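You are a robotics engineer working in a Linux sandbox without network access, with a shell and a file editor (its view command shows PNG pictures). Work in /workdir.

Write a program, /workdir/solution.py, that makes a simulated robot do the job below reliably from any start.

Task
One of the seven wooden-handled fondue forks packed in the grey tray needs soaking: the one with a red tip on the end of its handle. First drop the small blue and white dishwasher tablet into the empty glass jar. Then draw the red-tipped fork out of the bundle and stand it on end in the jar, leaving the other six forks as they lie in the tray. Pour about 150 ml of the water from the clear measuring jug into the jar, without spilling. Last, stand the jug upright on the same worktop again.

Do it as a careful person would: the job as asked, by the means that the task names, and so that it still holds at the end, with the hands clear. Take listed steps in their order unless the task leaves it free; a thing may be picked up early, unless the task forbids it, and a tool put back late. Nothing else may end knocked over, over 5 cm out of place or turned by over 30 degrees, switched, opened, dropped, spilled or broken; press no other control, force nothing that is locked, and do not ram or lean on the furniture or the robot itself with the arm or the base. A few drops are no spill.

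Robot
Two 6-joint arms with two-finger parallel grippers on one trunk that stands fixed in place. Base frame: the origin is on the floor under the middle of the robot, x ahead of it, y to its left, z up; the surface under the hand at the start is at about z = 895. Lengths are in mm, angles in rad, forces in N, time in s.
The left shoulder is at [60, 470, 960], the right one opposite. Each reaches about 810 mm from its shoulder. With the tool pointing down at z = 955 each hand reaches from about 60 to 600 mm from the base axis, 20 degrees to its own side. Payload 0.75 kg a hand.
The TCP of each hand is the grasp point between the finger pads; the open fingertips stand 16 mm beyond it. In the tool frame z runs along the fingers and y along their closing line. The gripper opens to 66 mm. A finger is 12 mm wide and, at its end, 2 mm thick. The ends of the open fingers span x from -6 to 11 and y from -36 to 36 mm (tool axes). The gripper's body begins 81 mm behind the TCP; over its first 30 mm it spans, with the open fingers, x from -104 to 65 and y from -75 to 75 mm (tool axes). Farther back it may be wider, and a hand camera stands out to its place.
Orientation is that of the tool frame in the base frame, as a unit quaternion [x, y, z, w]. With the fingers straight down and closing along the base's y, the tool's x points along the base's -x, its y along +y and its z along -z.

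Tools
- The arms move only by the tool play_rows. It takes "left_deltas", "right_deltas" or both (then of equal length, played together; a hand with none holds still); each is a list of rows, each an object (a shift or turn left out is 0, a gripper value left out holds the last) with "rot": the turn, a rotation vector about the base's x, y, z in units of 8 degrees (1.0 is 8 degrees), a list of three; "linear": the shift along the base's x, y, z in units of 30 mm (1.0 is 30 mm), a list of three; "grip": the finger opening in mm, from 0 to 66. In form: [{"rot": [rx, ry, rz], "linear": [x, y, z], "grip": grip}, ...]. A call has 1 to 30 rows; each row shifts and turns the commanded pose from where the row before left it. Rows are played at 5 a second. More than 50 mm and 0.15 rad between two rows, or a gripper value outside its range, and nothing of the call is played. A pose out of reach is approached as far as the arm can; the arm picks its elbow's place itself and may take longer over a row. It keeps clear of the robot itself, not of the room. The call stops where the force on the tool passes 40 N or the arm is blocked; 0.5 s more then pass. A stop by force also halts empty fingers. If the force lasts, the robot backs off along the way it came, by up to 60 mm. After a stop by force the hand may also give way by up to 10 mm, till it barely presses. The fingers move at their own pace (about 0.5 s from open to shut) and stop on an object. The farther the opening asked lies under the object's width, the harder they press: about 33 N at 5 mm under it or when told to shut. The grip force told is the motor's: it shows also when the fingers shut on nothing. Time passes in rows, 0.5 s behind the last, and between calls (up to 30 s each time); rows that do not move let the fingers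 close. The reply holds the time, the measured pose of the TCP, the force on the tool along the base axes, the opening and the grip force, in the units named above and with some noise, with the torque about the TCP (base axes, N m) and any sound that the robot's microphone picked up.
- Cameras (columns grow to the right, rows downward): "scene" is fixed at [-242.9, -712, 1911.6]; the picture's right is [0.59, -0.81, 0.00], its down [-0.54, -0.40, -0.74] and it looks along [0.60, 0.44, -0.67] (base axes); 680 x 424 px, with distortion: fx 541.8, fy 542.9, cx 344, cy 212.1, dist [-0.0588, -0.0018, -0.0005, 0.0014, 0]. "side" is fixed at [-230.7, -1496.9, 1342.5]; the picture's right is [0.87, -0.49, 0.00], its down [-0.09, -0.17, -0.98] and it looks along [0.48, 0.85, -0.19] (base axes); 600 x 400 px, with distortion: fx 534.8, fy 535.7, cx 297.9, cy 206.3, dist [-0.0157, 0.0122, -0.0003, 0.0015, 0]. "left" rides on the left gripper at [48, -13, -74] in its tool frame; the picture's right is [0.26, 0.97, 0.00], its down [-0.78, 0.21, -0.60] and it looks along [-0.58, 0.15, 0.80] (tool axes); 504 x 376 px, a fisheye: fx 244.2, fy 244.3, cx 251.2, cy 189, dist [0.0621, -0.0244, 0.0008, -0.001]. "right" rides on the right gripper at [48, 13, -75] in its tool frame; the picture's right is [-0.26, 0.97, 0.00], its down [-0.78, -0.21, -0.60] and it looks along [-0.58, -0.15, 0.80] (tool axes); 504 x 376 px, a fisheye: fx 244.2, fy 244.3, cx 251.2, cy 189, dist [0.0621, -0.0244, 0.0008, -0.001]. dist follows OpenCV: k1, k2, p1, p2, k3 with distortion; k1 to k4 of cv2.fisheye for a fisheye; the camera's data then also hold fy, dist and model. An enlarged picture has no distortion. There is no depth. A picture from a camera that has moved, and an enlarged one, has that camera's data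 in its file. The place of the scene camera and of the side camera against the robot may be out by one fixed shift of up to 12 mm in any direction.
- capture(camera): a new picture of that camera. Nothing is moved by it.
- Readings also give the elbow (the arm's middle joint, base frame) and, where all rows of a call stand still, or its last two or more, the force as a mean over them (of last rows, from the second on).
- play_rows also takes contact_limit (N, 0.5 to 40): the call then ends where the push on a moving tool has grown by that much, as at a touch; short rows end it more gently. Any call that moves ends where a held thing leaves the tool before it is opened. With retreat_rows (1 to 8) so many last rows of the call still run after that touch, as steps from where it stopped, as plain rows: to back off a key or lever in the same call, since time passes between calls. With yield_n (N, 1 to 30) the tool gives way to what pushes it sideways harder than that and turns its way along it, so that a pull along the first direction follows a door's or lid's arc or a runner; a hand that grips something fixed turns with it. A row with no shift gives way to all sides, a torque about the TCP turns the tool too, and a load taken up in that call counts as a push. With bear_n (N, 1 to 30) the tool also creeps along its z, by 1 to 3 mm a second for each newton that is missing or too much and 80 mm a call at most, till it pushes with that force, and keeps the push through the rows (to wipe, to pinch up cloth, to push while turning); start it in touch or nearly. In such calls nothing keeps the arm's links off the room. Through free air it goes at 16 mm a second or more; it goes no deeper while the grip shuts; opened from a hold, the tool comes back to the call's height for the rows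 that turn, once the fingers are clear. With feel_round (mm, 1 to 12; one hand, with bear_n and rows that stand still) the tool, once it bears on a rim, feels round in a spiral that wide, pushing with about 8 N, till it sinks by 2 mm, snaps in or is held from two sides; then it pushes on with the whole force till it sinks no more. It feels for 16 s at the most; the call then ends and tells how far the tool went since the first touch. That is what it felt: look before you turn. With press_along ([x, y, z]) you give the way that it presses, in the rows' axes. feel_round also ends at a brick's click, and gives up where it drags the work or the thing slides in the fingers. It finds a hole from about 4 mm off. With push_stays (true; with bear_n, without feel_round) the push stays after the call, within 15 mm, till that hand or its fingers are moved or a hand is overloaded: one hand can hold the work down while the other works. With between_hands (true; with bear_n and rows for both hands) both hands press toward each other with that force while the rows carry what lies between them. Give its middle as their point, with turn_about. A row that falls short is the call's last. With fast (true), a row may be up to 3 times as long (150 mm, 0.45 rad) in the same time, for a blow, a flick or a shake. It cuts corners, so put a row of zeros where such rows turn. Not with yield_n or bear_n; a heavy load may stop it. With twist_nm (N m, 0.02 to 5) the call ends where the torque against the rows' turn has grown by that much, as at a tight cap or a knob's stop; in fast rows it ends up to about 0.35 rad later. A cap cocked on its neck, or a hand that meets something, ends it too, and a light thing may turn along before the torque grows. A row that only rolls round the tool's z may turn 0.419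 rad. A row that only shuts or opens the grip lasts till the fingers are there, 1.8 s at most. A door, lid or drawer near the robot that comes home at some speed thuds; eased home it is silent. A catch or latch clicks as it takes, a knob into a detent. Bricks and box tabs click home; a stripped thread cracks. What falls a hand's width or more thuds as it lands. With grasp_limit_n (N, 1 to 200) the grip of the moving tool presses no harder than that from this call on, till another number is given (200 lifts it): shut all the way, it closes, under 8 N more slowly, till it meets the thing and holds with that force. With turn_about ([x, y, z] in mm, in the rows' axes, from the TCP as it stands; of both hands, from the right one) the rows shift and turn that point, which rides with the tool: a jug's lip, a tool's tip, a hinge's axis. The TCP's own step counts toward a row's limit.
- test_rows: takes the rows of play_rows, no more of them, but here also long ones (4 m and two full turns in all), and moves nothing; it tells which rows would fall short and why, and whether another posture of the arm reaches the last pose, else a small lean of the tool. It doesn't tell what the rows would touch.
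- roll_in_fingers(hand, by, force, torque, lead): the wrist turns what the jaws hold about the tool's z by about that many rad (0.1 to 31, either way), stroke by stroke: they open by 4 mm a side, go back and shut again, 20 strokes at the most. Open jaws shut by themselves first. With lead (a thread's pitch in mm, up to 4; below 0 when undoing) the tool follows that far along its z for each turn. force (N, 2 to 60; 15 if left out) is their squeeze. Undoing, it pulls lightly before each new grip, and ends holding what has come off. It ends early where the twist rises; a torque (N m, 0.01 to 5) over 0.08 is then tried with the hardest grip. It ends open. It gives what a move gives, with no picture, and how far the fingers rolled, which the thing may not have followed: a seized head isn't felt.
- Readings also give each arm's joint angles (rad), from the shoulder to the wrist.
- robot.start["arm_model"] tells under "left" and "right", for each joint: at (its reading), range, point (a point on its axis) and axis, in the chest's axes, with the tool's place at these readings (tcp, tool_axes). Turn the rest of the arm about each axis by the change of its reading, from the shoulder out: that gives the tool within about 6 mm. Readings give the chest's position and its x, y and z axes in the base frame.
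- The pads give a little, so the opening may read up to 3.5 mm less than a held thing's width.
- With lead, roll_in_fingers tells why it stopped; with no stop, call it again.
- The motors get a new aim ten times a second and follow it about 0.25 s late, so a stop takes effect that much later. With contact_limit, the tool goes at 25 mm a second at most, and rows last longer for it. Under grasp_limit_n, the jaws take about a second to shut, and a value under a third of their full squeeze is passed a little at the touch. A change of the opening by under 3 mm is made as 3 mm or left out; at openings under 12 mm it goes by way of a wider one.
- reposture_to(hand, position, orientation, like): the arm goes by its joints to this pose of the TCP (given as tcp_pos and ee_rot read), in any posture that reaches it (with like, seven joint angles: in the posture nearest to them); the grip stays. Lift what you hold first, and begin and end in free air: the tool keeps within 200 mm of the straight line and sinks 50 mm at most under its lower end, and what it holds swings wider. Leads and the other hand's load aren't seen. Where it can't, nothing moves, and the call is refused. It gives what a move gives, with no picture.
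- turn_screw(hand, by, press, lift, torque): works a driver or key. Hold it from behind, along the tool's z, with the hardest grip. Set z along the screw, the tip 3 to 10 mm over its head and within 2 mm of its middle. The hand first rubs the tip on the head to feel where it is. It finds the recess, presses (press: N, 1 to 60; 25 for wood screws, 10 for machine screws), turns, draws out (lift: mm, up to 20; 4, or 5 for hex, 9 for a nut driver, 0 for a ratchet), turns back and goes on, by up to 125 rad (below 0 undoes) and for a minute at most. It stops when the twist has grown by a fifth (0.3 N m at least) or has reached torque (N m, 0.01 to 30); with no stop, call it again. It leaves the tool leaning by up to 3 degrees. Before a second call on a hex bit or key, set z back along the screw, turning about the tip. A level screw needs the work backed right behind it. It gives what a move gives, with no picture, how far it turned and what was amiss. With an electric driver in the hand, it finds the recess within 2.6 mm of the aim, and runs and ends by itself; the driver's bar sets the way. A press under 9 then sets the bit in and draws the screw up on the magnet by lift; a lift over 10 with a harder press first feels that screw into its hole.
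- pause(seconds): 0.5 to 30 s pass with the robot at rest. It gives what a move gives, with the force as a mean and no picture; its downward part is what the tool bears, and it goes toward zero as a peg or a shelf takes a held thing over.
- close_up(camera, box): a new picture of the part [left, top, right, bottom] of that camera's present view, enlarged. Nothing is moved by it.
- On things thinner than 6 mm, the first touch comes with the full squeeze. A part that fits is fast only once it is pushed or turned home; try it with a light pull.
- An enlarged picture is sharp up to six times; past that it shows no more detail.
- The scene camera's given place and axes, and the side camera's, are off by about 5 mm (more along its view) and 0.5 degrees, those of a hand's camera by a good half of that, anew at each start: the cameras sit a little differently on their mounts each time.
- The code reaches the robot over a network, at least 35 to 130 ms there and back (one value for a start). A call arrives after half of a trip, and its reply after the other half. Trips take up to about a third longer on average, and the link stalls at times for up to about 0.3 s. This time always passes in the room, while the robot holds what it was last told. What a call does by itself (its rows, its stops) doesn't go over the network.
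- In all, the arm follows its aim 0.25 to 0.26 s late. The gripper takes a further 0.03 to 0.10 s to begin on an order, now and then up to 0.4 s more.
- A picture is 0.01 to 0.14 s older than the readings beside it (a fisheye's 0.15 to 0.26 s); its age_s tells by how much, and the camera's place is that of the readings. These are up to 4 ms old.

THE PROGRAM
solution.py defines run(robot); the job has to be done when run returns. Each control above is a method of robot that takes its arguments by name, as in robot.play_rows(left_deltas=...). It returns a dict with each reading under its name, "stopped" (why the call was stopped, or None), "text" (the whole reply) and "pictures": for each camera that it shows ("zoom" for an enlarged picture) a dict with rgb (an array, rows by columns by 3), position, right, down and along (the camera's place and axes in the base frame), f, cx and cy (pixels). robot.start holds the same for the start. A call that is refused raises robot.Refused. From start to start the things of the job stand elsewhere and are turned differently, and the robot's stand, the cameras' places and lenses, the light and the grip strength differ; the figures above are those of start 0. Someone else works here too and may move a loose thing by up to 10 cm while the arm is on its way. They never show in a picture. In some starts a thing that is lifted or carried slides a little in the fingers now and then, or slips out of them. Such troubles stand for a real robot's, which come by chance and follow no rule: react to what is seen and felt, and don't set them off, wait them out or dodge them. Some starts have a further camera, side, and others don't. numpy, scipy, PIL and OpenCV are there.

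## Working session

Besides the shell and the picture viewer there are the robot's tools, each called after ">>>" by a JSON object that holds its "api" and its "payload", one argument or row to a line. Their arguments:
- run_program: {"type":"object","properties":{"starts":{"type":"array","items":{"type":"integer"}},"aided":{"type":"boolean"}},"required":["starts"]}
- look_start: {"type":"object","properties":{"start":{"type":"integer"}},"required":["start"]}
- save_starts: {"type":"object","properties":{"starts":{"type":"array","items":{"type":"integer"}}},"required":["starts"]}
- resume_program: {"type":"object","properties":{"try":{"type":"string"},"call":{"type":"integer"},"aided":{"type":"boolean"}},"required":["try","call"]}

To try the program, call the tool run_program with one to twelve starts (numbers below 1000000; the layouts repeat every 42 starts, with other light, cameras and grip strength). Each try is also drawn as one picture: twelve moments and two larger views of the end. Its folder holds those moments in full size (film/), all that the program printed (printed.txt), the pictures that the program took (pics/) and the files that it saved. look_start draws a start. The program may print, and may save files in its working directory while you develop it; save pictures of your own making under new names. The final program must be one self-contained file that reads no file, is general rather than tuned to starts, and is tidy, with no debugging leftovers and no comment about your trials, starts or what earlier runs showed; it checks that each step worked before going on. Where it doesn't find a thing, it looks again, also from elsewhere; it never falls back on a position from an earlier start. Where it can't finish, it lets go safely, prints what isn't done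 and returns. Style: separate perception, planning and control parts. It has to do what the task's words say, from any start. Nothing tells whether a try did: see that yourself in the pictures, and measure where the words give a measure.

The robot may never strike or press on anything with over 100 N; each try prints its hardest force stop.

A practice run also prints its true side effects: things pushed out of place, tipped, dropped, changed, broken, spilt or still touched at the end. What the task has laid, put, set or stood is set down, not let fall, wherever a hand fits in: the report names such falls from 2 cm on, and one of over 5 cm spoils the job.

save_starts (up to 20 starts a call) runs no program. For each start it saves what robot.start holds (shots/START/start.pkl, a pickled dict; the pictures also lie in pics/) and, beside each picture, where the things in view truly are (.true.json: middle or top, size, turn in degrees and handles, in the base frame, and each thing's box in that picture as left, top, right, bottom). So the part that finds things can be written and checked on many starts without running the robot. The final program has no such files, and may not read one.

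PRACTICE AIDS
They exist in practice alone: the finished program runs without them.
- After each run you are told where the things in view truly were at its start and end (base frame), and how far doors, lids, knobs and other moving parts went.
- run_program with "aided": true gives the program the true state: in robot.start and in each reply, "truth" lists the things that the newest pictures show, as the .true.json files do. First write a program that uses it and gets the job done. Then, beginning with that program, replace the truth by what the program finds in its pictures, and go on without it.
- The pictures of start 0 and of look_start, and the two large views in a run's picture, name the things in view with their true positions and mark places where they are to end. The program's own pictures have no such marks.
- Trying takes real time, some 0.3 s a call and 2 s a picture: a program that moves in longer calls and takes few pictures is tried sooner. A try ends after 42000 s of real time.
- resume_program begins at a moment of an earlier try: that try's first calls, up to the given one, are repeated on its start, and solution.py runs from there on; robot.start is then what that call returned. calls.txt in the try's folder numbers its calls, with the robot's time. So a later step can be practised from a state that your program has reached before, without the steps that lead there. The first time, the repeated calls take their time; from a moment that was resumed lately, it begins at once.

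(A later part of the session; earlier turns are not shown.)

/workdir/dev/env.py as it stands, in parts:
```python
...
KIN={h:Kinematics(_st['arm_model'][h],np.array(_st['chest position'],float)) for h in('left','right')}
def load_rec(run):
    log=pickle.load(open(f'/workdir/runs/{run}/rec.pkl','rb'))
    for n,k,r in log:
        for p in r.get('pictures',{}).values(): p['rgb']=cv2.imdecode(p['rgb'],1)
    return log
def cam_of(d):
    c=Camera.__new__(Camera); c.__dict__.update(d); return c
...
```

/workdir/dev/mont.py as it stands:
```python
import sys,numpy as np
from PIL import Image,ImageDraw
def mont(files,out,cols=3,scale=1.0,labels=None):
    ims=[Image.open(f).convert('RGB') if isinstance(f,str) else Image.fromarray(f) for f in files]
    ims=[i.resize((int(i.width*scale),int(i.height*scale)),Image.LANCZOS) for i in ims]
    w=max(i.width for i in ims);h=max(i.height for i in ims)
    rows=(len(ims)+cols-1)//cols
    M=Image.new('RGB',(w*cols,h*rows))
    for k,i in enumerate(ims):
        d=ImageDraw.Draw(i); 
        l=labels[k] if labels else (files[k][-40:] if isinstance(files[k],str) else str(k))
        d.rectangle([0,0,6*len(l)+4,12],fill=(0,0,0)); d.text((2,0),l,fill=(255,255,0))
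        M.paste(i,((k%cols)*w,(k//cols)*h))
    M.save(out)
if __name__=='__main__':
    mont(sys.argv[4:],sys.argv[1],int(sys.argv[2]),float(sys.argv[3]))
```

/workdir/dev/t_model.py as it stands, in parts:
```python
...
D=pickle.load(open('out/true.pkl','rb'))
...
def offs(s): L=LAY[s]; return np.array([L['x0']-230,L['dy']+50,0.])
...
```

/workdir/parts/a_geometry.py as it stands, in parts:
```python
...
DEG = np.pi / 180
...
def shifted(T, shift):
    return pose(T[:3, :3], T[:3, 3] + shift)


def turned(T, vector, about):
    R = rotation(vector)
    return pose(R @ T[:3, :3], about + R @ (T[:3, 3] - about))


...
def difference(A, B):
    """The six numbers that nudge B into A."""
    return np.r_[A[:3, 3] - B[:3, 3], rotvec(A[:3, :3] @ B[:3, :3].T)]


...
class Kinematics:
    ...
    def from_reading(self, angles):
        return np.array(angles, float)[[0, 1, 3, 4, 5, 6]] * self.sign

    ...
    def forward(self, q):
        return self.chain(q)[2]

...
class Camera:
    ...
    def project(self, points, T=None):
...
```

```bash
cd /workdir; cat parts/m_arm.py parts/n_eyes.py; cat dev/env.py dev/rec.py dev/build.sh
```

```text
# ======================================================================================
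# Control: one arm
# ======================================================================================


class Trouble(Exception):
    """A step that did not work."""


class Blocked(Trouble):
    """A move that the robot cut short."""


class Arm:
    """Moves one arm along true joint angles, making up for its offsets and its joints' friction."""

    PLAY = np.array([0.3, 1.2, 0.7, 0.3, 0.5, 0.3]) * DEG  # how far a command turns back before the joint follows
    TURN_AS_MM = 150.0

    def __init__(self, robot, side):
        self.robot, self.side = robot, side
        start = robot.start
        self.kinematics = Kinematics(start["arm_model"][side], np.array(start["chest position"], float))
        self.note(start)
        self.command = self.read.copy()
        self.calibration = Calibration(self.kinematics, inverse(self.read) @ Camera(start["pictures"][side]).T)
        self.trim = np.zeros(6)  # what the hand's camera last found the calibration to be out by
        self.way = np.zeros(6)  # the direction in which each joint last moved

    def note(self, reply):
        side = self.side
        self.read = pose(Rotation.from_quat(reply[side + "_ee_rot"]).as_matrix(), reply[side + "_tcp_pos"])
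        q = self.kinematics.from_reading(reply[side + "_joint angles"])
        self.q_read = q + self.joint_step(q, difference(self.read, self.kinematics.forward(q)))
        self.opening = reply[side + "_grip_width"]
        self.force = np.array(reply.get(side + "_mean force", reply[side + "_force"]), float)

    @property
    def q(self):
        return self.q_read + self.calibration.offsets + self.trim

    @property
    def pose(self):
        return self.kinematics.forward(self.q)

    def joint_step(self, q, six):
        elbow, wrist, T, axes = self.kinematics.chain(q)
        pivots = np.array([self.kinematics.shoulder] * 2 + [elbow] + [wrist] * 3)
        J = np.r_[np.cross(axes, T[:3, 3] - pivots).T, self.TURN_AS_MM * axes.T]
        return np.linalg.solve(J.T @ J + 15.0 ** 2 * np.eye(6), J.T @ np.r_[six[:3], self.TURN_AS_MM * six[3:]])

    def _play(self, rows, **options):
        reply = self.robot.play_rows(**{self.side + "_deltas": rows}, **options)
        self.note(reply)
        return reply

    def _timed(self, path, speed, turn_speed):
        """The path as runs of at most 28 rows, each of which starts and ends gently."""
        path = np.concatenate([np.linspace(a, b, int(np.abs(b - a).max() / 0.02) + 2)[:-1]
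                               for a, b in zip(path, path[1:])] + [path[-1:]])
        T = self.kinematics.forward(path)
        shift = np.linalg.norm(np.diff(T[:, :3, 3], axis=0), axis=1)
        turn = np.linalg.norm(np.diff(T[:, :3, :3], axis=0), axis=(1, 2)) / np.sqrt(2)
        turn = np.maximum(turn, 0.7 * np.abs(np.diff(path, axis=0)).max(1))
        clock = np.r_[0, np.cumsum(5 * np.maximum(shift / speed, turn / turn_speed) + 1e-9)]
        count = int(np.ceil(clock[-1] / 24))
        runs = []
        for begin, end in zip(np.linspace(0, clock[-1], count + 1), np.linspace(0, clock[-1], count + 1)[1:]):
            rows = int(np.ceil(end - begin)) + (3 if end - begin > 1 else 0)
            pace = np.minimum(np.minimum(np.arange(rows) + 1, rows - np.arange(rows)), 4)
            ticks = begin + (end - begin) * np.cumsum(pace) / pace.sum()
            runs.append(np.column_stack([np.interp(ticks, clock, joint) for joint in path.T]))
        return runs

    def follow(self, path, speed=180.0, turn_speed=0.55, grip=None, rest=1, play=1.0, **options):
        """Go through true joint angles from where the arm stands."""
        for run in self._timed(np.vstack([self.q, path]), speed, turn_speed):
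            lead = self.joint_step(self.q_read, difference(self.command, self.read))
            turning_point, rows = self.q, []
            for q in run:
                change = q - turning_point
                moved = np.abs(change) > 0.06 * DEG
                way = np.where(moved, np.sign(change), self.way)
                lead = lead + (way - self.way) * self.PLAY * play / 2
                self.way, turning_point = way, np.where(moved, q, turning_point)
                aim = self.kinematics.forward(q - self.calibration.offsets - self.trim + lead)
                step = difference(aim, self.command)
                step /= max(np.linalg.norm(step[:3]) / 49, np.linalg.norm(step[3:]) / 0.148, 1)
                self.command = nudged(self.command, step)
                rows.append({"linear": (step[:3] / 30).tolist(), "rot": (step[3:] / (8 * DEG)).tolist()})
            if grip is not None:
                rows[0]["grip"], grip = float(grip), None
            reply = self._play(rows + [{}] * rest, **options)
            if reply["stopped"]:
                self.command, self.way = self.read.copy(), np.zeros(6)
                raise Blocked(f"the {self.side} arm was stopped: {reply['stopped']}")

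    def joints_along(self, poses):
        """Joint angles for poses that follow one another, in the posture that the arm has."""
        return self.kinematics.track(np.array(poses), self.q)

    def straight(self, T, speed=60.0, turn_speed=0.4, **options):
        step = difference(T, self.pose)
        count = int(max(np.linalg.norm(step[:3]) / 10, np.linalg.norm(step[3:]) / 0.05)) + 1
        path = self.joints_along([between(self.pose, T, t) for t in np.linspace(0, 1, count + 1)[1:]])
        if self.kinematics.slack(path).min() < 0:
            raise Trouble(f"the {self.side} arm cannot reach that far")
        self.follow(path, speed, turn_speed, **options)

    def settle(self, T, within=1.5, tries=6):
        """Creep up on a pose; within is in mm, for all directions or along each axis of the tool."""
        for _ in range(tries):
            error = difference(T, self.pose)
            if np.linalg.norm(error[:3] @ T[:3, :3] / within) < 1 and np.linalg.norm(error[3:]) < np.max(within) * 0.6 * DEG:
                return True
            self.straight(T, play=0.7)
        return False

    def grip(self, opening, force=200.0):
        self._play([{"grip": float(opening)}, {}], grasp_limit_n=float(force))
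        return self.opening

    def wait(self, seconds):
        self.note(self.robot.pause(seconds=seconds))


# ======================================================================================
# Control: taking pictures
# ======================================================================================


class Eyes:
    """Takes pictures and works out where each was truly taken from."""

    # x, y, z, yaw, lean and opening of the left hand; the right hand mirrors them
    SURVEY = [(320, 330, 1160, -0.3, 0.25, 66), (400, 330, 1170, -0.3, 0.6, 66),
              (330, 80, 1160, -0.35, 0.45, 66), (390, 140, 1140, -1.3, 0.25, 30)]
    PARK = (170, 700, 1170, 1.0, 0.1)

    def __init__(self, robot, arms):
        self.robot, self.arms = robot, arms
        self.scene = Camera(robot.start["pictures"]["scene"])
        self.worktop = None

    @staticmethod
    def posture(arm, x, y, z, yaw, lean):
        side = 1 if arm.side == "left" else -1
        return arm.kinematics.solve(pose(tool_facing(side * yaw, lean), [x, side * y, z]))

    def _enlarged(self, name, camera, low, high):
        """An enlarged part of a camera's view, with that camera's true pose."""
        box = [int(v) for v in (*np.maximum(low, 0), *np.minimum(high, camera.size))]
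        zoom = Camera(self.robot.close_up(camera=name, box=box)["pictures"]["zoom"])
        zoom.T = camera.T @ inverse(camera.told) @ zoom.told
        return zoom

    def _around(self, name, camera, centre, radius):
        pixel = camera.project(centre)
        if not camera.sees(pixel):
            return []
        shape = np.ones(2) if camera.fisheye else camera.size / camera.size[1]
        half = np.minimum(shape * camera.focal * radius / np.linalg.norm(centre - camera.position), camera.size / 2)
        low = np.clip(pixel - half, 0, camera.size - 2 * half)
        return [self._enlarged(name, camera, low, low + 2 * half)]

    def from_above(self, centre, radius):
        """A list of the scene camera's enlarged picture of a place; empty if it is out of view."""
        return self._around("scene", self.scene, centre, radius)

    def whole_worktop(self):
        """Enlarged pictures of the scene camera that together cover the worktop within reach."""
        cells = np.stack(np.meshgrid(np.arange(240, 760, 20), np.arange(-500, 420, 20)), -1).reshape(-1, 2)
        pixels = self.scene.project(on_top(cells))
        pixels = pixels[self.scene.sees(pixels)]
        first, span, tile = pixels.min(0), np.ptp(pixels, axis=0), self.scene.size / 2.6
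        count = np.ceil(span / (tile - 12)).astype(int)
        zooms = []
        for index in np.ndindex(*count):
            low = np.clip(first + span * (np.array(index) + 0.5) / count - tile / 2, 0, self.scene.size - tile)
            if np.all((pixels > low + 8) & (pixels < low + tile - 8), 1).sum() > 12:
                zooms.append(self._enlarged("scene", self.scene, low, low + tile))
        return zooms

    def _shot(self, arm):
        shot = self.robot.capture(camera=arm.side)["pictures"][arm.side]
        camera = Camera(shot)
        camera.T = arm.pose @ arm.calibration.mount()
        return shot, camera

    def from_hand(self, arm, centre=None, radius=None):
        """A list of the hand's picture and, for a given place, an enlarged one; trims the arm's calibration."""
        arm.wait(0.5)
        camera = self._shot(arm)[1]
        if self.worktop.locate(camera, (12, 3), 3):
            error = difference(camera.T @ inverse(arm.calibration.mount()), arm.pose)
            arm.trim = arm.trim + arm.joint_step(arm.q, error)
        return [camera] + ([] if centre is None else self._around(arm.side, camera, centre, radius))

    def survey(self):
        """Look over the worktop from above and with both hands, and calibrate on it; returns the pictures."""
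        for arm in self.arms:
            arm.follow([self.posture(arm, *self.PARK)], grip=66)
        zooms = self.whole_worktop()
        self.worktop = Worktop([TopView(zoom) for zoom in zooms])
        taken = []
        for arm in self.arms:
            shots = []
            for *place, opening in self.SURVEY:
                arm.follow([self.posture(arm, *place)], grip=opening, rest=3)
                shot, camera = self._shot(arm)
                shots.append((shot, arm.opening))
                sighting = self.worktop.locate(camera, (70, 6, 3), 30)
                if sighting:
                    arm.calibration.add(arm.q_read, *sighting, camera)
                taken.append((arm, arm.q_read, camera))
            arm.calibration.seat = fit_mount(arm.calibration.seat, shots)
            arm.follow([self.posture(arm, *self.PARK)], grip=66)
            if len(arm.calibration.sightings) < 2:
                raise Trouble(f"the {arm.side} hand's camera could not be calibrated on the worktop")
        self.scene.T = calibrate_together(self.scene.T, [arm.calibration for arm in self.arms])
        for zoom in zooms:
            zoom.T = self.scene.T @ inverse(self.scene.told) @ zoom.told
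        self.worktop = Worktop([TopView(zoom) for zoom in zooms])
        for arm, q, camera in taken:
            camera.T = arm.calibration.camera_pose(q)
            self.worktop.locate(camera, (4,), 2)
        for _, _, camera in taken:
            self.worktop.add(TopView(camera), 0.3)
        return zooms + [camera for _, _, camera in taken]
import sys,glob,pickle,json,os
import numpy as np
np.set_printoptions(suppress=True,linewidth=160,precision=2)
sys.path.insert(0,'/workdir/dev')
for _f in sorted(glob.glob('/workdir/parts/*.py')): exec(compile(open(_f).read(),_f,'exec'))
from mont import mont
from plot import plot
def start_of(s): return pickle.load(open(f'/workdir/shots/{s}/start.pkl','rb'))
_st=start_of(0)
KIN={h:Kinematics(_st['arm_model'][h],np.array(_st['chest position'],float)) for h in('left','right')}
def load_rec(run):
    log=pickle.load(open(f'/workdir/runs/{run}/rec.pkl','rb'))
    for n,k,r in log:
        for p in r.get('pictures',{}).values(): p['rgb']=cv2.imdecode(p['rgb'],1)
    return log
def cam_of(d):
    c=Camera.__new__(Camera); c.__dict__.update(d); return c
def views(run): return [cam_of(d) for d in pickle.load(open(f'/workdir/runs/{run}/views.pkl','rb'))]
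SURVEYS=[42,85,129,176,227,273,317,361,409,459]
def layout(s):
    th={}
    for k in (s%42,s%42+42,s%42+84):
      for f in glob.glob(f'/workdir/shots/{k}/pics/*.true.json'):
        for t in json.load(open(f))['things']:
            if t['name']=='right worktop' or 'centre' in t: th.setdefault(t['name'],[]).append(t)
    L={}; g=lambda n:th[n][0]
    t=g('dishwasher tablet'); L['tablet']=np.r_[t['centre'][:2],t['yaw']*DEG]
    L['jar']=np.array(g('empty jar')['centre'][:2])
    t=g('measuring jug'); L['jug']=np.r_[np.array(t['centre'][:2])+23.5*heading(t['yaw']*DEG)[:2],t['yaw']*DEG]
    L['fork']=np.array(g('fondue fork')['centre'][:2]); L['tray']=L['fork']-[0,3]
    w=g('right worktop')['top']; L['x0']=w[0]-200; L['dy']=w[1]+250
    return L


import pickle as _pickle, gc as _gc, builtins as _b
class _Rec:
    def __init__(s,robot,resume=None):
        s.r=robot; s.Refused=robot.Refused; s.old=[]
        if resume:
            s.old=_pickle.load(open('/workdir/runs/%s/rec.pkl'%resume[0],'rb'))[:resume[1]+1]
            s.log=[s.old.pop(0)]; s.start=s._full(s.log[0][2])
        else:
            s.start=robot.start; s.log=[('start',{},s._strip(robot.start))]
        s.replay=bool(resume)
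    def _strip(s,r):
        r=dict(r)
        if 'pictures' in r: r['pictures']={k:dict(p,rgb=cv2.imencode('.png',p['rgb'])[1]) for k,p in r['pictures'].items()}
        return r
    def _full(s,r):
        r=dict(r)
        if 'pictures' in r: r['pictures']={k:dict(p,rgb=cv2.imdecode(p['rgb'],1)) for k,p in r['pictures'].items()}
        return r
    def _fix(s):
        for a in [o for o in _gc.get_objects() if isinstance(o,Arm)]:
            h=a.side; rd=lambda r:pose(Rotation.from_quat(r[h+'_ee_rot']).as_matrix(),r[h+'_tcp_pos']); C=rd(s.start)
            for n,k,r in s.log[1:]:
                for row in k.get(h+'_deltas',[]):
                    C=nudged(C,np.r_[30*np.array(row.get('linear',[0,0,0])),8*DEG*np.array(row.get('rot',[0,0,0]))])
                if h+'_deltas' in k and r['stopped']: C=rd(r)
            a.command=C
    def __getattr__(s,n):
        def f(**k):
            if s.old:
                e=s.old.pop(0); assert e[0]==n,('replay differs at',len(s.log),e[0],n); s.log.append(e); r=s._full(e[2])
                if not s.old: s._fix(); print('--- live from call',len(s.log))
            else:
                r=getattr(s.r,n)(**k); s.log.append((n,k,s._strip(r)))
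            s.last=r; return r
        return f
_run=run
def run(robot):
    r=_Rec(robot,globals().get('RESUME'))
    try: _run(r)
    finally: _pickle.dump(r.log,open('rec.pkl','wb'))
#!/bin/bash
cd /workdir; cat parts/*.py "$@" > solution.py; python3 -m py_compile solution.py && wc -l solution.py
```

```bash
cd /workdir; cat dev/t_true.py dev/t_model.py dev/t_model2.py dev/t_find.py dev/t_cal.py; cat exp/e5.py exp/e3h.py exp/e4.py exp/truth.py; cat dev/mont.py dev/plot.py; ls runs/018_start42 out
```

```text
exec(open('/workdir/dev/env.py').read())
def off(s): L=layout(s); return np.array([L['x0']-230,L['dy']+50,0.])
ref=views('018_start129')
for c in ref: c.T=shifted(c.T,[-0.3,-1.5,0])
W=Worktop([TopView(c) for c in ref if not c.fisheye])
out={}
for s in [129]+[s for s in SURVEYS if s!=129]:
    cs=views(f'018_start{s}'); o=off(s); log=load_rec(f'018_start{s}'); L=layout(s)
    class R: start=log[0][2]
    arms={h:Arm(R,h) for h in('left','right')}; qs=[]
    for n,k,r in log[1:]:
        if 'left_tcp_pos' in r:
            for a in arms.values(): a.note(r)
        if n=='capture': a=arms[k['camera']]; qs.append((a.side,a.q_read.copy(),a.opening,r['pictures'][a.side]))
    hand=[c for c in cs if c.fisheye]; rows=[]; good=[]
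    for c,q in zip(hand,qs):
        c.T=shifted(c.T,-o); m=W.locate(c,(25,5,3),20); c.T=shifted(c.T,o)
        if m is None: print(s,'miss',q[0]); continue
        rows.append((q[0],q[1],m[0],m[1]+o,c.T.copy(),{k:v for k,v in c.__dict__.items() if k!='rgb'})); good.append(c)
    seats={h:fit_mount(a.calibration.seat,[(q[3],q[2]) for q in qs if q[0]==h]) for h,a in arms.items()}
    out[s]=dict(rows=rows,seats=seats,told={h:a.calibration.seat for h,a in arms.items()})
    print(s,[len(r[2]) for r in rows],'jar',fit_thing(jar_outline,standing(*L['jar']),good,(5,5,0),0,(6,3))[0][:2,3]-L['jar'],'jug',fit_thing(jug_outline,standing(*L['jug']),good,(5,5,0),0,(6,3))[0][:2,3]-L['jug'][:2],'tab',fit_thing(tablet_outline,standing(*L['tablet']+[0,0,np.pi/2]),good,(5,5,0),0,(6,3))[0][:2,3]-L['tablet'][:2])
pickle.dump(out,open('out/true.pkl','wb'))
exec(open('/workdir/dev/env.py').read())
D=pickle.load(open('out/true.pkl','rb'))
keys=[(s,h) for s in D for h in('right','left')]
def offs(s): L=LAY[s]; return np.array([L['x0']-230,L['dy']+50,0.])
LAY={s:layout(s) for s in D}
def levers(K,q):
    e,w,T,ax=K.chain(q); tip=w+0.45*(T[:3,3]-w)
    pts=[((K.shoulder+e)/2,0.8),((e+w)/2,0.9),(tip,0.9)]
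    piv=[K.shoulder]*2+[e]+[w]*3; first=[0,0,1,2,2,2]
    return np.array([sum(np.cross(p-piv[j],-9.81*m*Z)@ax[j] for p,m in pts[first[j]:])/1000 for j in range(6)])
R={}
for s,h in keys:
    R[s,h]=[(q,px[::4],pl[::4],cam_of(c),levers(KIN[h],q),T) for hh,q,px,pl,T,c in D[s]['rows'] if hh==h]
SP=np.r_[np.array([2,2,2,3,3,5])*DEG,[0.5*DEG]*3,[0.4]*3]
def res(g,n,s,h,use,per=False):
    n=n*SP; g=g*use; mount=shifted(turned(D[s]['seats'][h],n[6:9],np.array([3.,0,10])),n[9:]+g[6:9]*[1,1 if h=='left' else -1,1]); out=[]
    for q,px,pl,c,tq,T0 in R[s,h]:
        P=pl.copy(); d=(pl-offs(s))[:,:2]-[450,0]; P[:,:2]+=g[:2]+d@(g[2:6].reshape(2,2)*0.01)
        qq=q+n[:6]+np.array([0,g[9],g[10],g[11],g[11],0])*tq*0.1*DEG
        T=KIN[h].forward(qq)@mount; T[2,3]+=g[12]
        out.append(((c.project(P,T)-c.centre)*(1+g[13]*0.01)+c.centre-px).ravel())
    return out if per else np.concatenate(out+[n/SP*0.2])
from scipy.sparse import lil_matrix
for name,idx in(('map',range(6)),('+sag',[*range(6),9,10,11]),('+mount',range(9)),('+z',[*range(6),12]),('+f',[*range(6),13]),('all',range(14))):
    use=np.zeros(14); use[list(idx)]=1; g=np.zeros(14); N=np.zeros((len(keys),12))
    for it in range(3):
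        A=[];b=[]
        for k,(s,h) in enumerate(keys):
            r=res(g,N[k],s,h,use); J=np.zeros((len(r),14+N.size))
            for i in idx: J[:,i]=(res(g+np.eye(14)[i]*1e-3,N[k],s,h,use)-r)/1e-3
            for i in range(12): J[:,14+12*k+i]=(res(g,N[k]+np.eye(12)[i]*1e-3,s,h,use)-r)/1e-3
            A.append(J);b.append(r)
        A=np.vstack(A);b=np.concatenate(b); d=np.linalg.solve(A.T@A+1e-3*np.eye(A.shape[1]),-A.T@b); g+=d[:14]; N+=d[14:].reshape(N.shape)
    print(name,'rms %.3f'%np.sqrt(np.mean(b**2)),g); O=N*SP*np.r_[[57.3]*9,1,1,1]; print('   mean',O.mean(0),'\n   sd  ',O.std(0))
src=open('/workdir/dev/t_model.py').read(); exec(src[:src.index('SP=np.r_')])
G=np.array([1.85,-.22,.05,-.54,.43,0])
def fix(pl,s): P=pl.copy(); d=(pl-offs(s))[:,:2]-[450,0]; P[:,:2]+=G[:2]+d@(G[2:6].reshape(2,2)*0.01); return P
for s in D:
    line=[]
    for h in('right','left'):
        rows=[(q,px[::2],fix(pl[::2],s),cam_of(c),T) for hh,q,px,pl,T,c in D[s]['rows'] if hh==h]
        def rms(f,n): r=optimize.least_squares(f,np.zeros(n)); return np.sqrt(np.mean(r.fun**2)),r.x
        fl=np.mean([rms(lambda n:(c.project(P,nudged(T,n*[1,1,1,.01,.01,.01]))-px).ravel(),6)[0] for q,px,P,c,T in rows])
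        def f(n,m):
            M=nudged(D[s]['told'][h],n[6:12]*[1,1,1,.01,.01,.01]); k=n[12:16]*(m>=1)
            return np.concatenate([((c.project(P,shifted(KIN[h].forward(q+n[:6]*.01)@M,n[16:19]*(m>=2)))-c.centre)*(1+k[:2]*.01)+c.centre+k[2:]-px).ravel() for q,px,P,c,T in rows]+[n*0.1])
        a,x=rms(lambda n:f(n,0),19); b,y=rms(lambda n:f(n,1),19); c_,z=rms(lambda n:f(n,2),19)
        M=nudged(D[s]['told'][h],x[6:12]*[1,1,1,.01,.01,.01])
        print(s,h[0],'floor %.2f free mount %.2f +lens %.2f +base %.2f'%(fl,a,b,c_),'BA-told',x[6:9].round(1),'fing-told',(D[s]['seats'][h]-D[s]['told'][h])[:3,3].round(1),'lens',y[12:16].round(1),'base',z[16:19].round(1))
exec(open('/workdir/dev/env.py').read())
import time
for s in (map(int,sys.argv[1:]) if sys.argv[1:] else SURVEYS):
    L=layout(s); cs=views(f'018_start{s}'); t=time.time(); vs=[TopView(c) for c in cs]
    jars,jugs=find_vessels(cs,vs)
    def nm(T):
        for k in('jar','jug'):
            e=T[:2,3]-L[k][:2]
            if np.linalg.norm(e)<25: return k+str(np.round(e,1))
        return str(T[:2,3].round())
    print(s,'asjar',' '.join('%.2f %s'%(e,nm(T)) for e,T in jars)); print('    asjug',' '.join('%.2f %s'%(e,nm(T)) for e,T in jugs))
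    T=min((T for e,T in jugs),key=lambda T:np.linalg.norm(T[:2,3]-L['jug'][:2])); y=handle_yaw(T[:2,3],cs)
    J,e=fit_thing(jug_outline,standing(*T[:2,3],y),cs,(2,2,0),(0,0,0.1),(5,2))
    A=find_tablet(cs); F=find_fork(cs)
    print('    yaw %.1f %.1f'%(wrap(y-L['jug'][2])/DEG,wrap(yaw_of(J)-L['jug'][2])/DEG),'tab',None if A is None else (A[:2,3]-L['tablet'][:2],round(wrap(2*(yaw_of(A)-L['tablet'][2]-np.pi/2))/2/DEG,1)),'fork',None if F is None else (apply(F,[0,0,123])-np.r_[L['fork'],916],F[:3,2]),'%.1fs'%(time.time()-t))
exec(open('/workdir/dev/env.py').read())
import functools
def sight(run):
    log=load_rec(run); st=log[0][2]
    class R: start=st
    arms={h:Arm(R,h) for h in('left','right')}
    S=Camera(st['pictures']['scene']); zooms=[];views=[]
    for i,(n,k,r) in enumerate(log[1:],1):
        if 'left_tcp_pos' in r:
            for a in arms.values(): a.note(r)
        if n=='close_up' and i<12: zooms.append(Camera(r['pictures']['zoom']))
        if n=='capture' and k['camera'] in arms:
            a=arms[k['camera']]; views.append((k['camera'],a.q_read.copy(),a.opening,r['pictures'][k['camera']],i))
    W=Worktop([TopView(c) for c in zooms]); out=[]
    for h,q,op,shot,i in views[:12]:
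        c=Camera(shot); c.T=arms[h].calibration.camera_pose(q); m=W.locate(c,(70,6,3),30)
        if m is None: print('no',i); continue
        out.append((h,q,op,shot,m,c,i))
    return arms,S,out
if __name__=='__main__':
  for run in('012_start2','012_start4','013_start5'):
    arms,S,out=sight(run)
    for h,a in arms.items(): a.calibration.seat=fit_mount(a.calibration.seat,[(o[3],o[2]) for o in out if o[0]==h][:4])
    for rot,tr,n in((0.2,0.3,8),(0.2,0.3,12),(0.6,0.3,12),(0.6,2,12)):
        Calibration.SPREAD=np.r_[Calibration.OFFSET_SPREAD,[rot*DEG]*3,[tr]*3]
        cal={h:Calibration(a.kinematics,a.calibration.seat) for h,a in arms.items()}
        for h,q,op,shot,m,c,i in out[:n]: cal[h].add(q,*m,c)
        calibrate_together(S.T,list(cal.values()))
        print(run,rot,tr,n)
        for h,c in cal.items():
            e=[np.sqrt(np.mean((cam.project(pl,c.camera_pose(q))-px)**2)) for q,px,pl,cam in c.sightings]
            print('   ',h,c.numbers*Calibration.SPREAD*np.r_[[57.3]*9,1,1,1],np.array(e))


def run(robot):
    arms=[Arm(robot,h) for h in('right','left')]
    eyes=Eyes(robot,arms); cams=eyes.survey()
    print([len(a.calibration.sightings) for a in arms],len(cams))
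    _pickle.dump([c.__dict__ for c in cams],open('views.pkl','wb'))
RESUME=('016_start5',61)
def tj(robot,label):
    th=things(robot); t=th['measuring jug']; print(label,'[%d]'%(len(robot.log)-1),{k:v for k,v in t.items() if k not in('name','size','foot_top_z')})
    yaw=t['yaw']*DEG
    return t
def jugpose(t):
    yaw=t['yaw']*DEG; R=rotation(yaw*Z)@rotation(t['tilt']*DEG*Y)
    return pose(R,np.array(t['centre'])-R@[-23.5,0,70])
def run(robot):
    arms,S,W,zooms,hand,park=survey(robot)
    a=arms['right']; b=arms['left']; jar=np.array([440,-12,895.])
    qpath(b,pose(tool_facing(-1.2,55*DEG),[420,250,1100]))
    qpath(b,pose(tool_facing(-1.7,55*DEG),[462,150,1000])); b.settle(pose(tool_facing(-1.7,55*DEG),[462,150,1000]),3,2)
    J=jugpose(tj(robot,'start'))
    g=pose(tool_facing(80*DEG,75*DEG),[-87,0,92]); g=shifted(g,6*g[:3,2]); G=J@g
    pre=shifted(G,-55*G[:3,2])
    qpath(a,shifted(pre,[0,0,80]),30); a.straight(pre); a.settle(pre,3,2); a.straight(G); a.settle(G,2,3)
    print('grip',a.grip(0))
    a.straight(shifted(G,[0,0,60]),speed=40); a.straight(shifted(G,[0,0,100]),speed=60)
    Jt=jugpose(tj(robot,'up')); held=inverse(a.pose)@Jt; print(np.round(difference(inverse(held),g)*[1,1,1,57,57,57],1))
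    lip=np.array([48,0,140.]); yaw=15*DEG
    def goal(tilt,back,up):
        R=rotation(yaw*Z)@rotation(tilt*DEG*Y); return pose(R,jar+(125+up)*Z-back*heading(yaw)-R@lip)@inverse(held)
    a.straight(pose(a.pose[:3,:3],[330,-200,1100]),speed=100)
    a.straight(pose(goal(0,70,90)[:3,:3],[260,-110,1090]),speed=100)
    a.straight(goal(0,75,80),speed=100)
    def shots():
        robot.capture(camera='left'); zoom_at(robot,S,jar+80*Z,4)
    shots(); print('READY',len(robot.log)-1)
    for tilt,back,up in((20,55,70),(40,30,55),(52,16,36)):
        G=goal(tilt,back,up); a.straight(G,speed=40,turn_speed=0.2); a.settle(G,3,2)
        robot.capture(camera='left'); a.wait(2); Jt=jugpose(tj(robot,'tilt %d'%tilt)); held=inverse(a.pose)@Jt; shots()
    def look(): robot.close_up(camera='left',box=[130,40,330,280])
    def sweep(keys,ts,rest=1):
        keys=np.array(keys,float); tt=np.linspace(keys[0,0],keys[-1,0],12); o=np.argsort(keys[:,0])
        a.follow(a.joints_along([goal(t,np.interp(t,keys[o,0],keys[o,1]),np.interp(t,keys[o,0],keys[o,2])) for t in tt]),speed=200,turn_speed=ts,rest=rest)
        print('t',robot.last['time'])
    def lipat(): print('    lip',np.round(apply(jugpose(tj(robot,'')),lip)-jar-125*Z))
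    G=goal(62,10,27); a.straight(G,speed=40,turn_speed=0.2); a.settle(G,2,2); look(); lipat(); print('t',robot.last.get('time'))
    sweep([(62,10,27),(82,10,17)],0.3,0); look(); look(); a.wait(0.5); look(); lipat(); a.wait(1); look()
    sweep([(82,10,17),(60,10,29)],0.5,0); look(); a.wait(2); look()


def things(robot,cam='scene',box=None):
    r=robot.close_up(camera=cam,box=box) if box else robot.capture(camera=cam)
    out={}
    for t in r.get('truth',[]):
        if 'centre' in t: out.setdefault(t['name'],t)
    return out
def jug_truth(robot,cam='scene'):
    t=things(robot,cam)['measuring jug']
    print('   [%d] jug'%(len(robot.log)-1),{k:v for k,v in t.items() if k not in('name','size','box')})
    yaw=t['yaw']*DEG
    return pose(rotation(yaw*Z),on_top(np.array(t['centre'])+23.5*heading(yaw)))
def zoom_at(robot,S,p,k=4):
    c=S.project(np.array(p,float)); tile=S.size/k; a=np.clip(c-tile/2,0,S.size-tile)
    return robot.close_up(camera='scene',box=[int(v) for v in(*a,*(a+tile))])
import sys,numpy as np
from PIL import Image,ImageDraw
def mont(files,out,cols=3,scale=1.0,labels=None):
    ims=[Image.open(f).convert('RGB') if isinstance(f,str) else Image.fromarray(f) for f in files]
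    ims=[i.resize((int(i.width*scale),int(i.height*scale)),Image.LANCZOS) for i in ims]
    w=max(i.width for i in ims);h=max(i.height for i in ims)
    rows=(len(ims)+cols-1)//cols
    M=Image.new('RGB',(w*cols,h*rows))
    for k,i in enumerate(ims):
        d=ImageDraw.Draw(i); 
        l=labels[k] if labels else (files[k][-40:] if isinstance(files[k],str) else str(k))
        d.rectangle([0,0,6*len(l)+4,12],fill=(0,0,0)); d.text((2,0),l,fill=(255,255,0))
        M.paste(i,((k%cols)*w,(k//cols)*h))
    M.save(out)
if __name__=='__main__':
    mont(sys.argv[4:],sys.argv[1],int(sys.argv[2]),float(sys.argv[3]))
import numpy as np,cv2
COL=[(200,0,0),(0,130,0),(0,0,220),(200,120,0),(150,0,150),(0,150,150),(90,90,90)]
def plot(series,size=(500,300),title='',dots=True):
    W,H=size; im=np.full((H,W,3),255,np.uint8)
    xs=np.concatenate([np.asarray(s[0],float) for s in series]);ys=np.concatenate([np.asarray(s[1],float) for s in series])
    x0,x1,y0,y1=np.nanmin(xs),np.nanmax(xs),np.nanmin(ys),np.nanmax(ys); x1+=1e-9;y1+=1e-9
    f=lambda x,y:(int(45+(x-x0)/(x1-x0)*(W-55)),int(H-20-(y-y0)/(y1-y0)*(H-40)))
    for t in np.linspace(0,1,5):
        y=y0+t*(y1-y0);x=x0+t*(x1-x0)
        cv2.line(im,f(x0,y),f(x1,y),(225,225,225));cv2.line(im,f(x,y0),f(x,y1),(225,225,225))
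        cv2.putText(im,'%.3g'%y,(0,f(x0,y)[1]+4),0,0.38,(0,0,0));cv2.putText(im,'%.4g'%x,(f(x,y0)[0]-18,H-4),0,0.38,(0,0,0))
    for k,(x,y) in enumerate(series):
        P=[f(a,b) for a,b in zip(x,y) if np.isfinite(a) and np.isfinite(b)]
        for a,b in zip(P,P[1:]): cv2.line(im,a,b,COL[k%7],1,cv2.LINE_AA)
        if dots:
            for a in P: cv2.circle(im,a,2,COL[k%7],-1)
    cv2.putText(im,title,(50,12),0,0.45,(0,0,0))
    return im
out:
V.pkl
loc.pkl
m.png
map.png
summ.txt
true.pkl

runs/018_start42:
calls.txt
film
film.png
pics
printed.txt
rec.pkl
solution.py
views.pkl
```

View /workdir/start0/pics/000_scene.png

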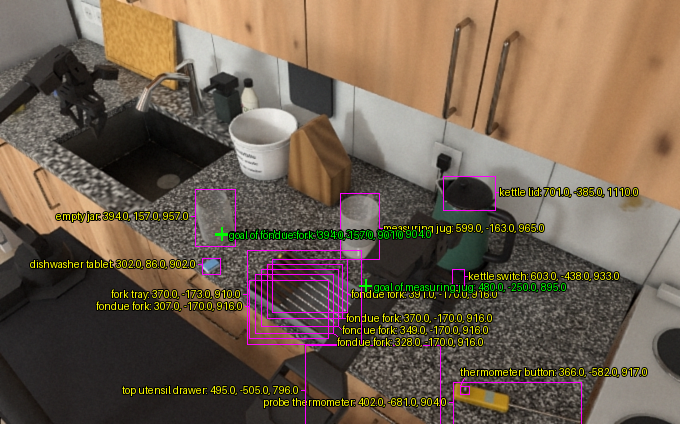

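```bash
cd /workdir; time python3 dev/t_model2.py
```

```text
129 r floor 0.11 free mount 0.14 +lens 0.14 +base 0.12 BA-told [-0.4  1.6 -0.7] fing-told [-1.3 -0.6  1.9] lens [0.2 0.3 0.9 0.4] base [ 0.  -0.4 -1.8]
129 l floor 0.10 free mount 0.28 +lens 0.24 +base 0.13 BA-told [ 0.   2.5 -5.1] fing-told [-1.1  2.4 -2.2] lens [0.5 0.4 9.9 0.6] base [4.2 0.2 4.4]
42 r floor 0.10 free mount 0.56 +lens 0.51 +base 0.26 BA-told [ 0.3 -3.3  0.5] fing-told [-2.2 -2.1  1. ] lens [ 0.8  1.9 10.3  2.3] base [-3.7 -3.4 -5.4]
42 l floor 0.10 free mount 0.22 +lens 0.21 +base 0.12 BA-told [1.9 0.7 1. ] fing-told [0.2 4.1 2.5] lens [-0.2 -0.6 -2.5 -1.5] base [-2.4 -3.   1.5]
85 r floor 0.11 free mount 0.26 +lens 0.23 +base 0.15 BA-told [-8.6 -3.5  6. ] fing-told [-7.1 -3.7  7.6] lens [ 0.6  0.3 -5.1  1.7] base [ 2.   1.6 -0.2]
85 l floor 0.10 free mount 0.25 +lens 0.23 +base 0.12 BA-told [ 2.2  1.9 -3.3] fing-told [-2.2  2.5 -0.7] lens [-0.4 -0.9 -6.5 -2.3] base [-3.8  0.9 -2.4]
176 r floor 0.09 free mount 0.41 +lens 0.38 +base 0.11 BA-told [ 4.7 -1.8  0.1] fing-told [ 1.  -2.6  0.2] lens [ 0.   0.3  9.7 -0.8] base [-4.5 -0.8 -1.9]
176 l floor 0.10 free mount 0.38 +lens 0.34 +base 0.13 BA-told [ 5.1 -2.2 -1.7] fing-told [ 1.4 -1.  -0.1] lens [ -0.1  -0.9 -10.3   0.5] base [-4.8 -0.1 -4. ]
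227 r floor 0.11 free mount 0.41 +lens 0.38 +base 0.13 BA-told [-6.9  3.9  0.4] fing-told [-5.4  0.1  1.9] lens [0.3 0.2 9.  1.1] base [-5.8  2.   0.2]
227 l floor 0.13 free mount 0.47 +lens 0.41 +base 0.15 BA-told [-5.3  4.7  4.1] fing-told [-3.   2.6  6.5] lens [ 1.7  1.7 15.5  4.3] base [8.4 1.4 0.8]
273 r floor 0.09 free mount 0.21 +lens 0.19 +base 0.11 BA-told [ 0.8  2.6 -2.5] fing-told [ 1.4 -2.   0.6] lens [-0.3 -0.7 -0.4  0.6] base [-1.2  2.9 -1.3]
273 l floor 0.09 free mount 0.24 +lens 0.21 +base 0.13 BA-told [ 4.  -0.3 -3.4] fing-told [0.4 2.1 0.4] lens [-0.5 -0.7 -7.  -0.7] base [-3.8 -0.1 -5.3]
317 r floor 0.10 free mount 0.28 +lens 0.27 +base 0.14 BA-told [-2.2  0.6  5.9] fing-told [-2.2 -0.8  6.1] lens [ 0.2  0.2 -4.5  1.1] base [ 3.4 -0.2 -2. ]
317 l floor 0.11 free mount 0.58 +lens 0.53 +base 0.14 BA-told [-2.6  3.7 -4.7] fing-told [-0.3  0.7 -0.2] lens [ 1.2  0.9 16.7  1.1] base [12.4  1.7  2.2]
361 r floor 0.13 free mount 0.36 +lens 0.32 +base 0.18 BA-told [-4.3  5.5 -1.1] fing-told [-1.7 -1.9  1.3] lens [-1.2 -2.1  6.  -1.3] base [-4.4  3.4  3. ]
361 l floor 0.10 free mount 0.32 +lens 0.28 +base 0.12 BA-told [ 4.5 -2.5 -4.5] fing-told [ 0.7  1.3 -0.7] lens [ -0.8  -1.1 -10.8  -0.9] base [-6.9 -1.  -1.5]
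409 r floor 0.09 free mount 1.06 +lens 1.03 +base 0.16 BA-told [-0.  -2.5  2. ] fing-told [-0.1  1.   2.1] lens [ -0.   -0.4 -17.    1.5] base [14.2 -4.6 -1.8]
409 l floor 0.10 free mount 0.28 +lens 0.25 +base 0.12 BA-told [ 7.3 -1.  -2.4] fing-told [ 2.9  1.7 -1.1] lens [-0.4 -0.5 -8.5  0.2] base [-4.3 -1.  -1.4]
459 r floor 0.11 free mount 0.14 +lens 0.14 +base 0.13 BA-told [ 2.3  2.5 -1.1] fing-told [ 1.4  0.3 -0. ] lens [0.2 0.3 0.  0.7] base [-0.5  0.   1.5]
459 l floor 0.10 free mount 0.20 +lens 0.19 +base 0.15 BA-told [ 3.4 -3.4 -3. ] fing-told [0.5 0.6 0.9] lens [-0.6 -1.  -1.6 -1.2] base [-0.4 -2.3  2.3]
real	0m6.153s
user	0m6.405s
sys	0m0.062s
```

```bash
cd /workdir; cat > dev/t_model3.py <<'EOF'
src=open('/workdir/dev/t_model.py').read(); exec(src[:src.index('SP=np.r_')])
G=np.array([1.85,-.22,.05,-.54,.43,0])
def fix(pl,s): P=pl.copy(); d=(pl-offs(s))[:,:2]-[450,0]; P[:,:2]+=G[:2]+d@(G[2:6].reshape(2,2)*0.01); return P
q0=KIN['left'].from_reading([0,-0.336,0,1.585,0,1.901,0])
SP=np.r_[np.array([2,2,2,3,3,5])*DEG,[0.3*DEG]*3,[0.4]*3,[8,8,8]]
A=[]
for s in D:
    for h in('right','left'):
        rows=[(q,px[::2],fix(pl[::2],s),cam_of(c),T) for hh,q,px,pl,T,c in D[s]['rows'] if hh==h]
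        def tool(n,q): n=n*SP; return shifted(KIN[h].forward(q+n[:6]),n[12:15])
        def f(n):
            m=n*SP; M=shifted(turned(D[s]['seats'][h],m[6:9],np.array([3.,0,10])),m[9:12])
            return np.concatenate([(c.project(P,tool(n,q)@M)-px).ravel() for q,px,P,c,T in rows]+[n*0.3])
        r=optimize.least_squares(f,np.zeros(15)); n=r.x; m=n*SP
        e0=difference(tool(n,q0),KIN[h].forward(q0)); e1=np.mean([difference(tool(n,x[0]),KIN[h].forward(x[0]))[:3] for x in rows],0)
        print(s,h[0],'%.2f'%np.sqrt(np.mean(r.fun**2)),(m[:6]/DEG).round(1),'base',m[12:].round(1),'err home',e0[:3].round(1),'err survey',e1.round(1),'mount',(m[6:9]/DEG).round(1),m[9:12].round(1))
        A.append(np.r_[m[:6]/DEG,m[12:],e0[:3],e1])
A=np.array(A); print(A.mean(0)); print(A.std(0)); print(np.corrcoef(A.T)[6:9,:6])
EOF
python3 dev/t_model3.py; python3 - <<'EOF'
exec(open('/workdir/dev/env.py').read())
for s in (42,85,409,317):
    log=load_rec(f'018_start{s}'); st=log[0][2]
    for h in ('left','right'):
        m=st['arm_model'][h]; print(s,h,np.array(m['point'])[[0,1,3,5]].ravel(),m['tcp'],st['chest position'])
EOF
```

```text
129 r 0.17 [ 0.   0.1 -0.2 -0.3  0.1  3. ] base [-0.3 -0.2 -0.2] err home [ 0.1 -1.1  0.3] err survey [ 0.5 -0.7  0.2] mount [ 0.4 -0.5 -0. ] [ 0.1  0.8 -2.5]
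129 l 0.17 [-0.5  0.4 -0.3  0.8  0.1  2.5] base [3.8 0.2 3.5] err home [5.4 0.7 3. ] err survey [ 4.3 -1.3  2.1] mount [-0.3 -0.2  0. ] [ 2.5 -0.5 -1.1]
42 r 0.28 [-0.8 -0.8  0.3  2.2 -1.4  0.1] base [-4.2 -2.8 -3.9] err home [-2.6  1.2 -1.9] err survey [-4.4 -0.4  1.1] mount [ 0.1 -0.1 -0. ] [-1.2  0.7 -1.8]
42 l 0.16 [-1.1  0.3 -0.4  3.1 -1.3 -1.5] base [-2.7 -2.8  1.2] err home [3.7 2.9 2.1] err survey [ 3.3 -4.3  3.9] mount [-0.3 -0.3 -0. ] [ 1.7  0.1 -1. ]
85 r 0.16 [ 0.7 -0.   0.  -2.4  0.7 -1.6] base [1.9 1.7 0.4] err home [-0.5 -3.1  0.5] err survey [ 1.9 -2.1  0.2] mount [-0.1  0.  -0. ] [-0.2  0.3 -1. ]
85 l 0.18 [ 0.3  0.  -0.3 -1.3 -1.4  1.6] base [-4.   0.4 -1. ] err home [ 1.5 -2.5  0.3] err survey [-1.5 -4.3  2. ] mount [-0.3 -0.4 -0. ] [ 0.2  0.6 -3. ]
176 r 0.14 [-0.5 -0.  -0.4  0.9 -0.9 -1. ] base [-4.7 -0.3 -1.4] err home [-1.   0.7  0.9] err survey [-2.1  1.7  2.4] mount [ 0.1 -0.4 -0. ] [ 0.3  0.9 -1.1]
176 l 0.21 [-0.5  0.  -0.2  1.4 -1.8  3.3] base [-5.1 -1.  -2.7] err home [ 1.5  1.4 -1.9] err survey [-0.2 -4.1  0.8] mount [-1.1 -0.2  0. ] [ 0.4 -0.3 -3.1]
227 r 0.13 [ 0.5  0.1 -0.2 -2.4 -1.8  1.2] base [-6.   2.3  0.5] err home [ 0.9 -3.5  0.9] err survey [1.3 2.9 3.3] mount [ 0.1 -0.  -0. ] [ 0.1  1.1 -0.3]
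227 l 0.17 [ 0.8 -0.3  0.3 -2.4  1.1  0.4] base [8.2 1.4 1.2] err home [ 2.8 -3.3  1. ] err survey [ 2.8  2.4 -0.5] mount [-0.1 -0.2  0. ] [ 1.2 -0.1 -1.6]
273 r 0.17 [ 0.6 -0.1  0.1 -2.3 -1.   1.9] base [-1.4  3.1 -0.5] err home [ 1.5 -1.7 -0.4] err survey [2.4 2.3 1.6] mount [ 0.3 -0.1 -0. ] [ 1.2  0.8 -2.1]
273 l 0.22 [ 0.6 -0.2 -0.2 -1.1 -1.2 -2.1] base [-4.3 -0.9 -2.2] err home [-0.4 -2.  -0.6] err survey [-1.4 -2.9  1.2] mount [-0.4 -0.2 -0. ] [ 0.6  0.4 -3.6]
317 r 0.18 [-0.4 -0.4  0.5  0.1  0.4 -1.3] base [ 3.1  0.2 -0.9] err home [-0.5 -0.9 -1.4] err survey [ 1.9 -3.5 -1.2] mount [ 0.5 -0.7 -0. ] [-0.4  1.4 -0.7]
317 l 0.20 [-0.1  0.3 -0.1 -0.8  2.7  0.9] base [12.1  1.8  2.4] err home [ 4.1 -1.3  2.2] err survey [ 4.4  3.9 -1.8] mount [-0.3 -0.7  0. ] [ 1.8  0.  -2.4]
361 r 0.20 [ 1.   0.4 -0.4 -3.9 -1.5  0.9] base [-4.5  4.   2.4] err home [ 2.8 -4.4  2.8] err survey [3.9 3.8 4.8] mount [ 0.3  0.  -0. ] [ 0.9  1.4 -0.5]
361 l 0.18 [ 0.1  0.2 -0.6  0.3 -1.5 -0.2] base [-7.7 -1.8  0.6] err home [-0.5 -0.3  2.6] err survey [-1.6 -4.6  4.5] mount [-0.2 -0.1  0. ] [ 0.7 -0.2 -2.6]
409 r 0.15 [-1.3 -0.6  0.2  4.3  3.5 -0.2] base [14.1 -4.3 -1.2] err home [-0.5  4.3  1.2] err survey [ 0.6 -8.6 -2.5] mount [ 0.2 -0.7 -0. ] [-0.5  0.6 -0.6]
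409 l 0.17 [-1.2  0.4 -0.7  3.1 -1.5 -0.4] base [-4.7 -1.  -0.9] err home [3.3 4.  1. ] err survey [ 1.8 -4.2  3.1] mount [-0.4 -0.6  0. ] [ 1.4 -0.5 -1.9]
459 r 0.14 [ 0.1 -0.2  0.1 -0.6 -0.2  1.7] base [-0.5  0.1  1.6] err home [-0.6 -1.6  2. ] err survey [ 0.3 -1.1  2.8] mount [ 0.5 -0.2 -0. ] [ 0.7  0.7 -0.6]
459 l 0.22 [-1.2  1.  -1.1  3.  -0.5 -2.5] base [-1.5 -2.4  1.1] err home [5.8 2.3 2.8] err survey [ 4.4 -5.3  2.9] mount [-0.5 -0.5  0. ] [ 2.4 -0.5 -2.5]
[-0.14  0.04 -0.17  0.09 -0.37  0.34 -0.41 -0.13  0.    1.33 -0.41  0.88  1.15 -1.52  1.54]
[0.71 0.39 0.37 2.19 1.42 1.65 5.86 2.06 1.81 2.24 2.46 1.5  2.4  3.38 2.  ]
[[-0.13 -0.25  0.45  0.1   0.97  0.02]
 [ 0.81  0.17  0.18 -0.91 -0.1   0.34]
 [ 0.22  0.6  -0.25 -0.3   0.26  0.12]]
42 left [ 60.  470.  -48.   60.  470.    0.   17.4 470.1 302.9 302.1 469.5 397.4] [300.5, 469.8, 197.7] [0.2, -0.1, 959.8]
42 right [  60.  -470.   -48.1   60.  -470.     0.    17.2 -470.   302.8  301.6 -470.   398.3] [300.5, -470.4, 198.5] [0.2, -0.1, 959.8]
85 left [ 60.  470.  -48.   60.  470.    0.   17.1 470.  302.8 301.7 470.2 397.9] [300.4, 470.1, 198.2] [-0.1, -0.2, 959.9]
85 right [  60.  -470.   -48.1   60.  -470.     0.    17.1 -470.   302.8  301.5 -470.1  398.4] [300.4, -469.7, 198.7] [-0.1, -0.2, 959.9]
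409 left [ 60.  470.  -48.1  60.  470.    0.   17.  470.1 302.8 301.5 469.4 398. ] [300.3, 469.8, 198.3] [0.1, 0.1, 960.0]
409 right [  60.  -470.   -48.    60.  -470.     0.    17.1 -470.   302.8  301.4 -469.9  398.5] [300.5, -470.2, 198.8] [0.1, 0.1, 960.0]
317 left [ 60.  470.  -48.   60.  470.    0.   17.7 469.9 302.9 302.3 470.6 397.6] [300.6, 470.2, 197.9] [-0.1, -0.1, 960.0]
317 right [  60.  -470.   -48.1   60.  -470.     0.    17.3 -470.   302.9  301.8 -470.   398. ] [300.6, -470.2, 198.2] [-0.1, -0.1, 960.0]
```

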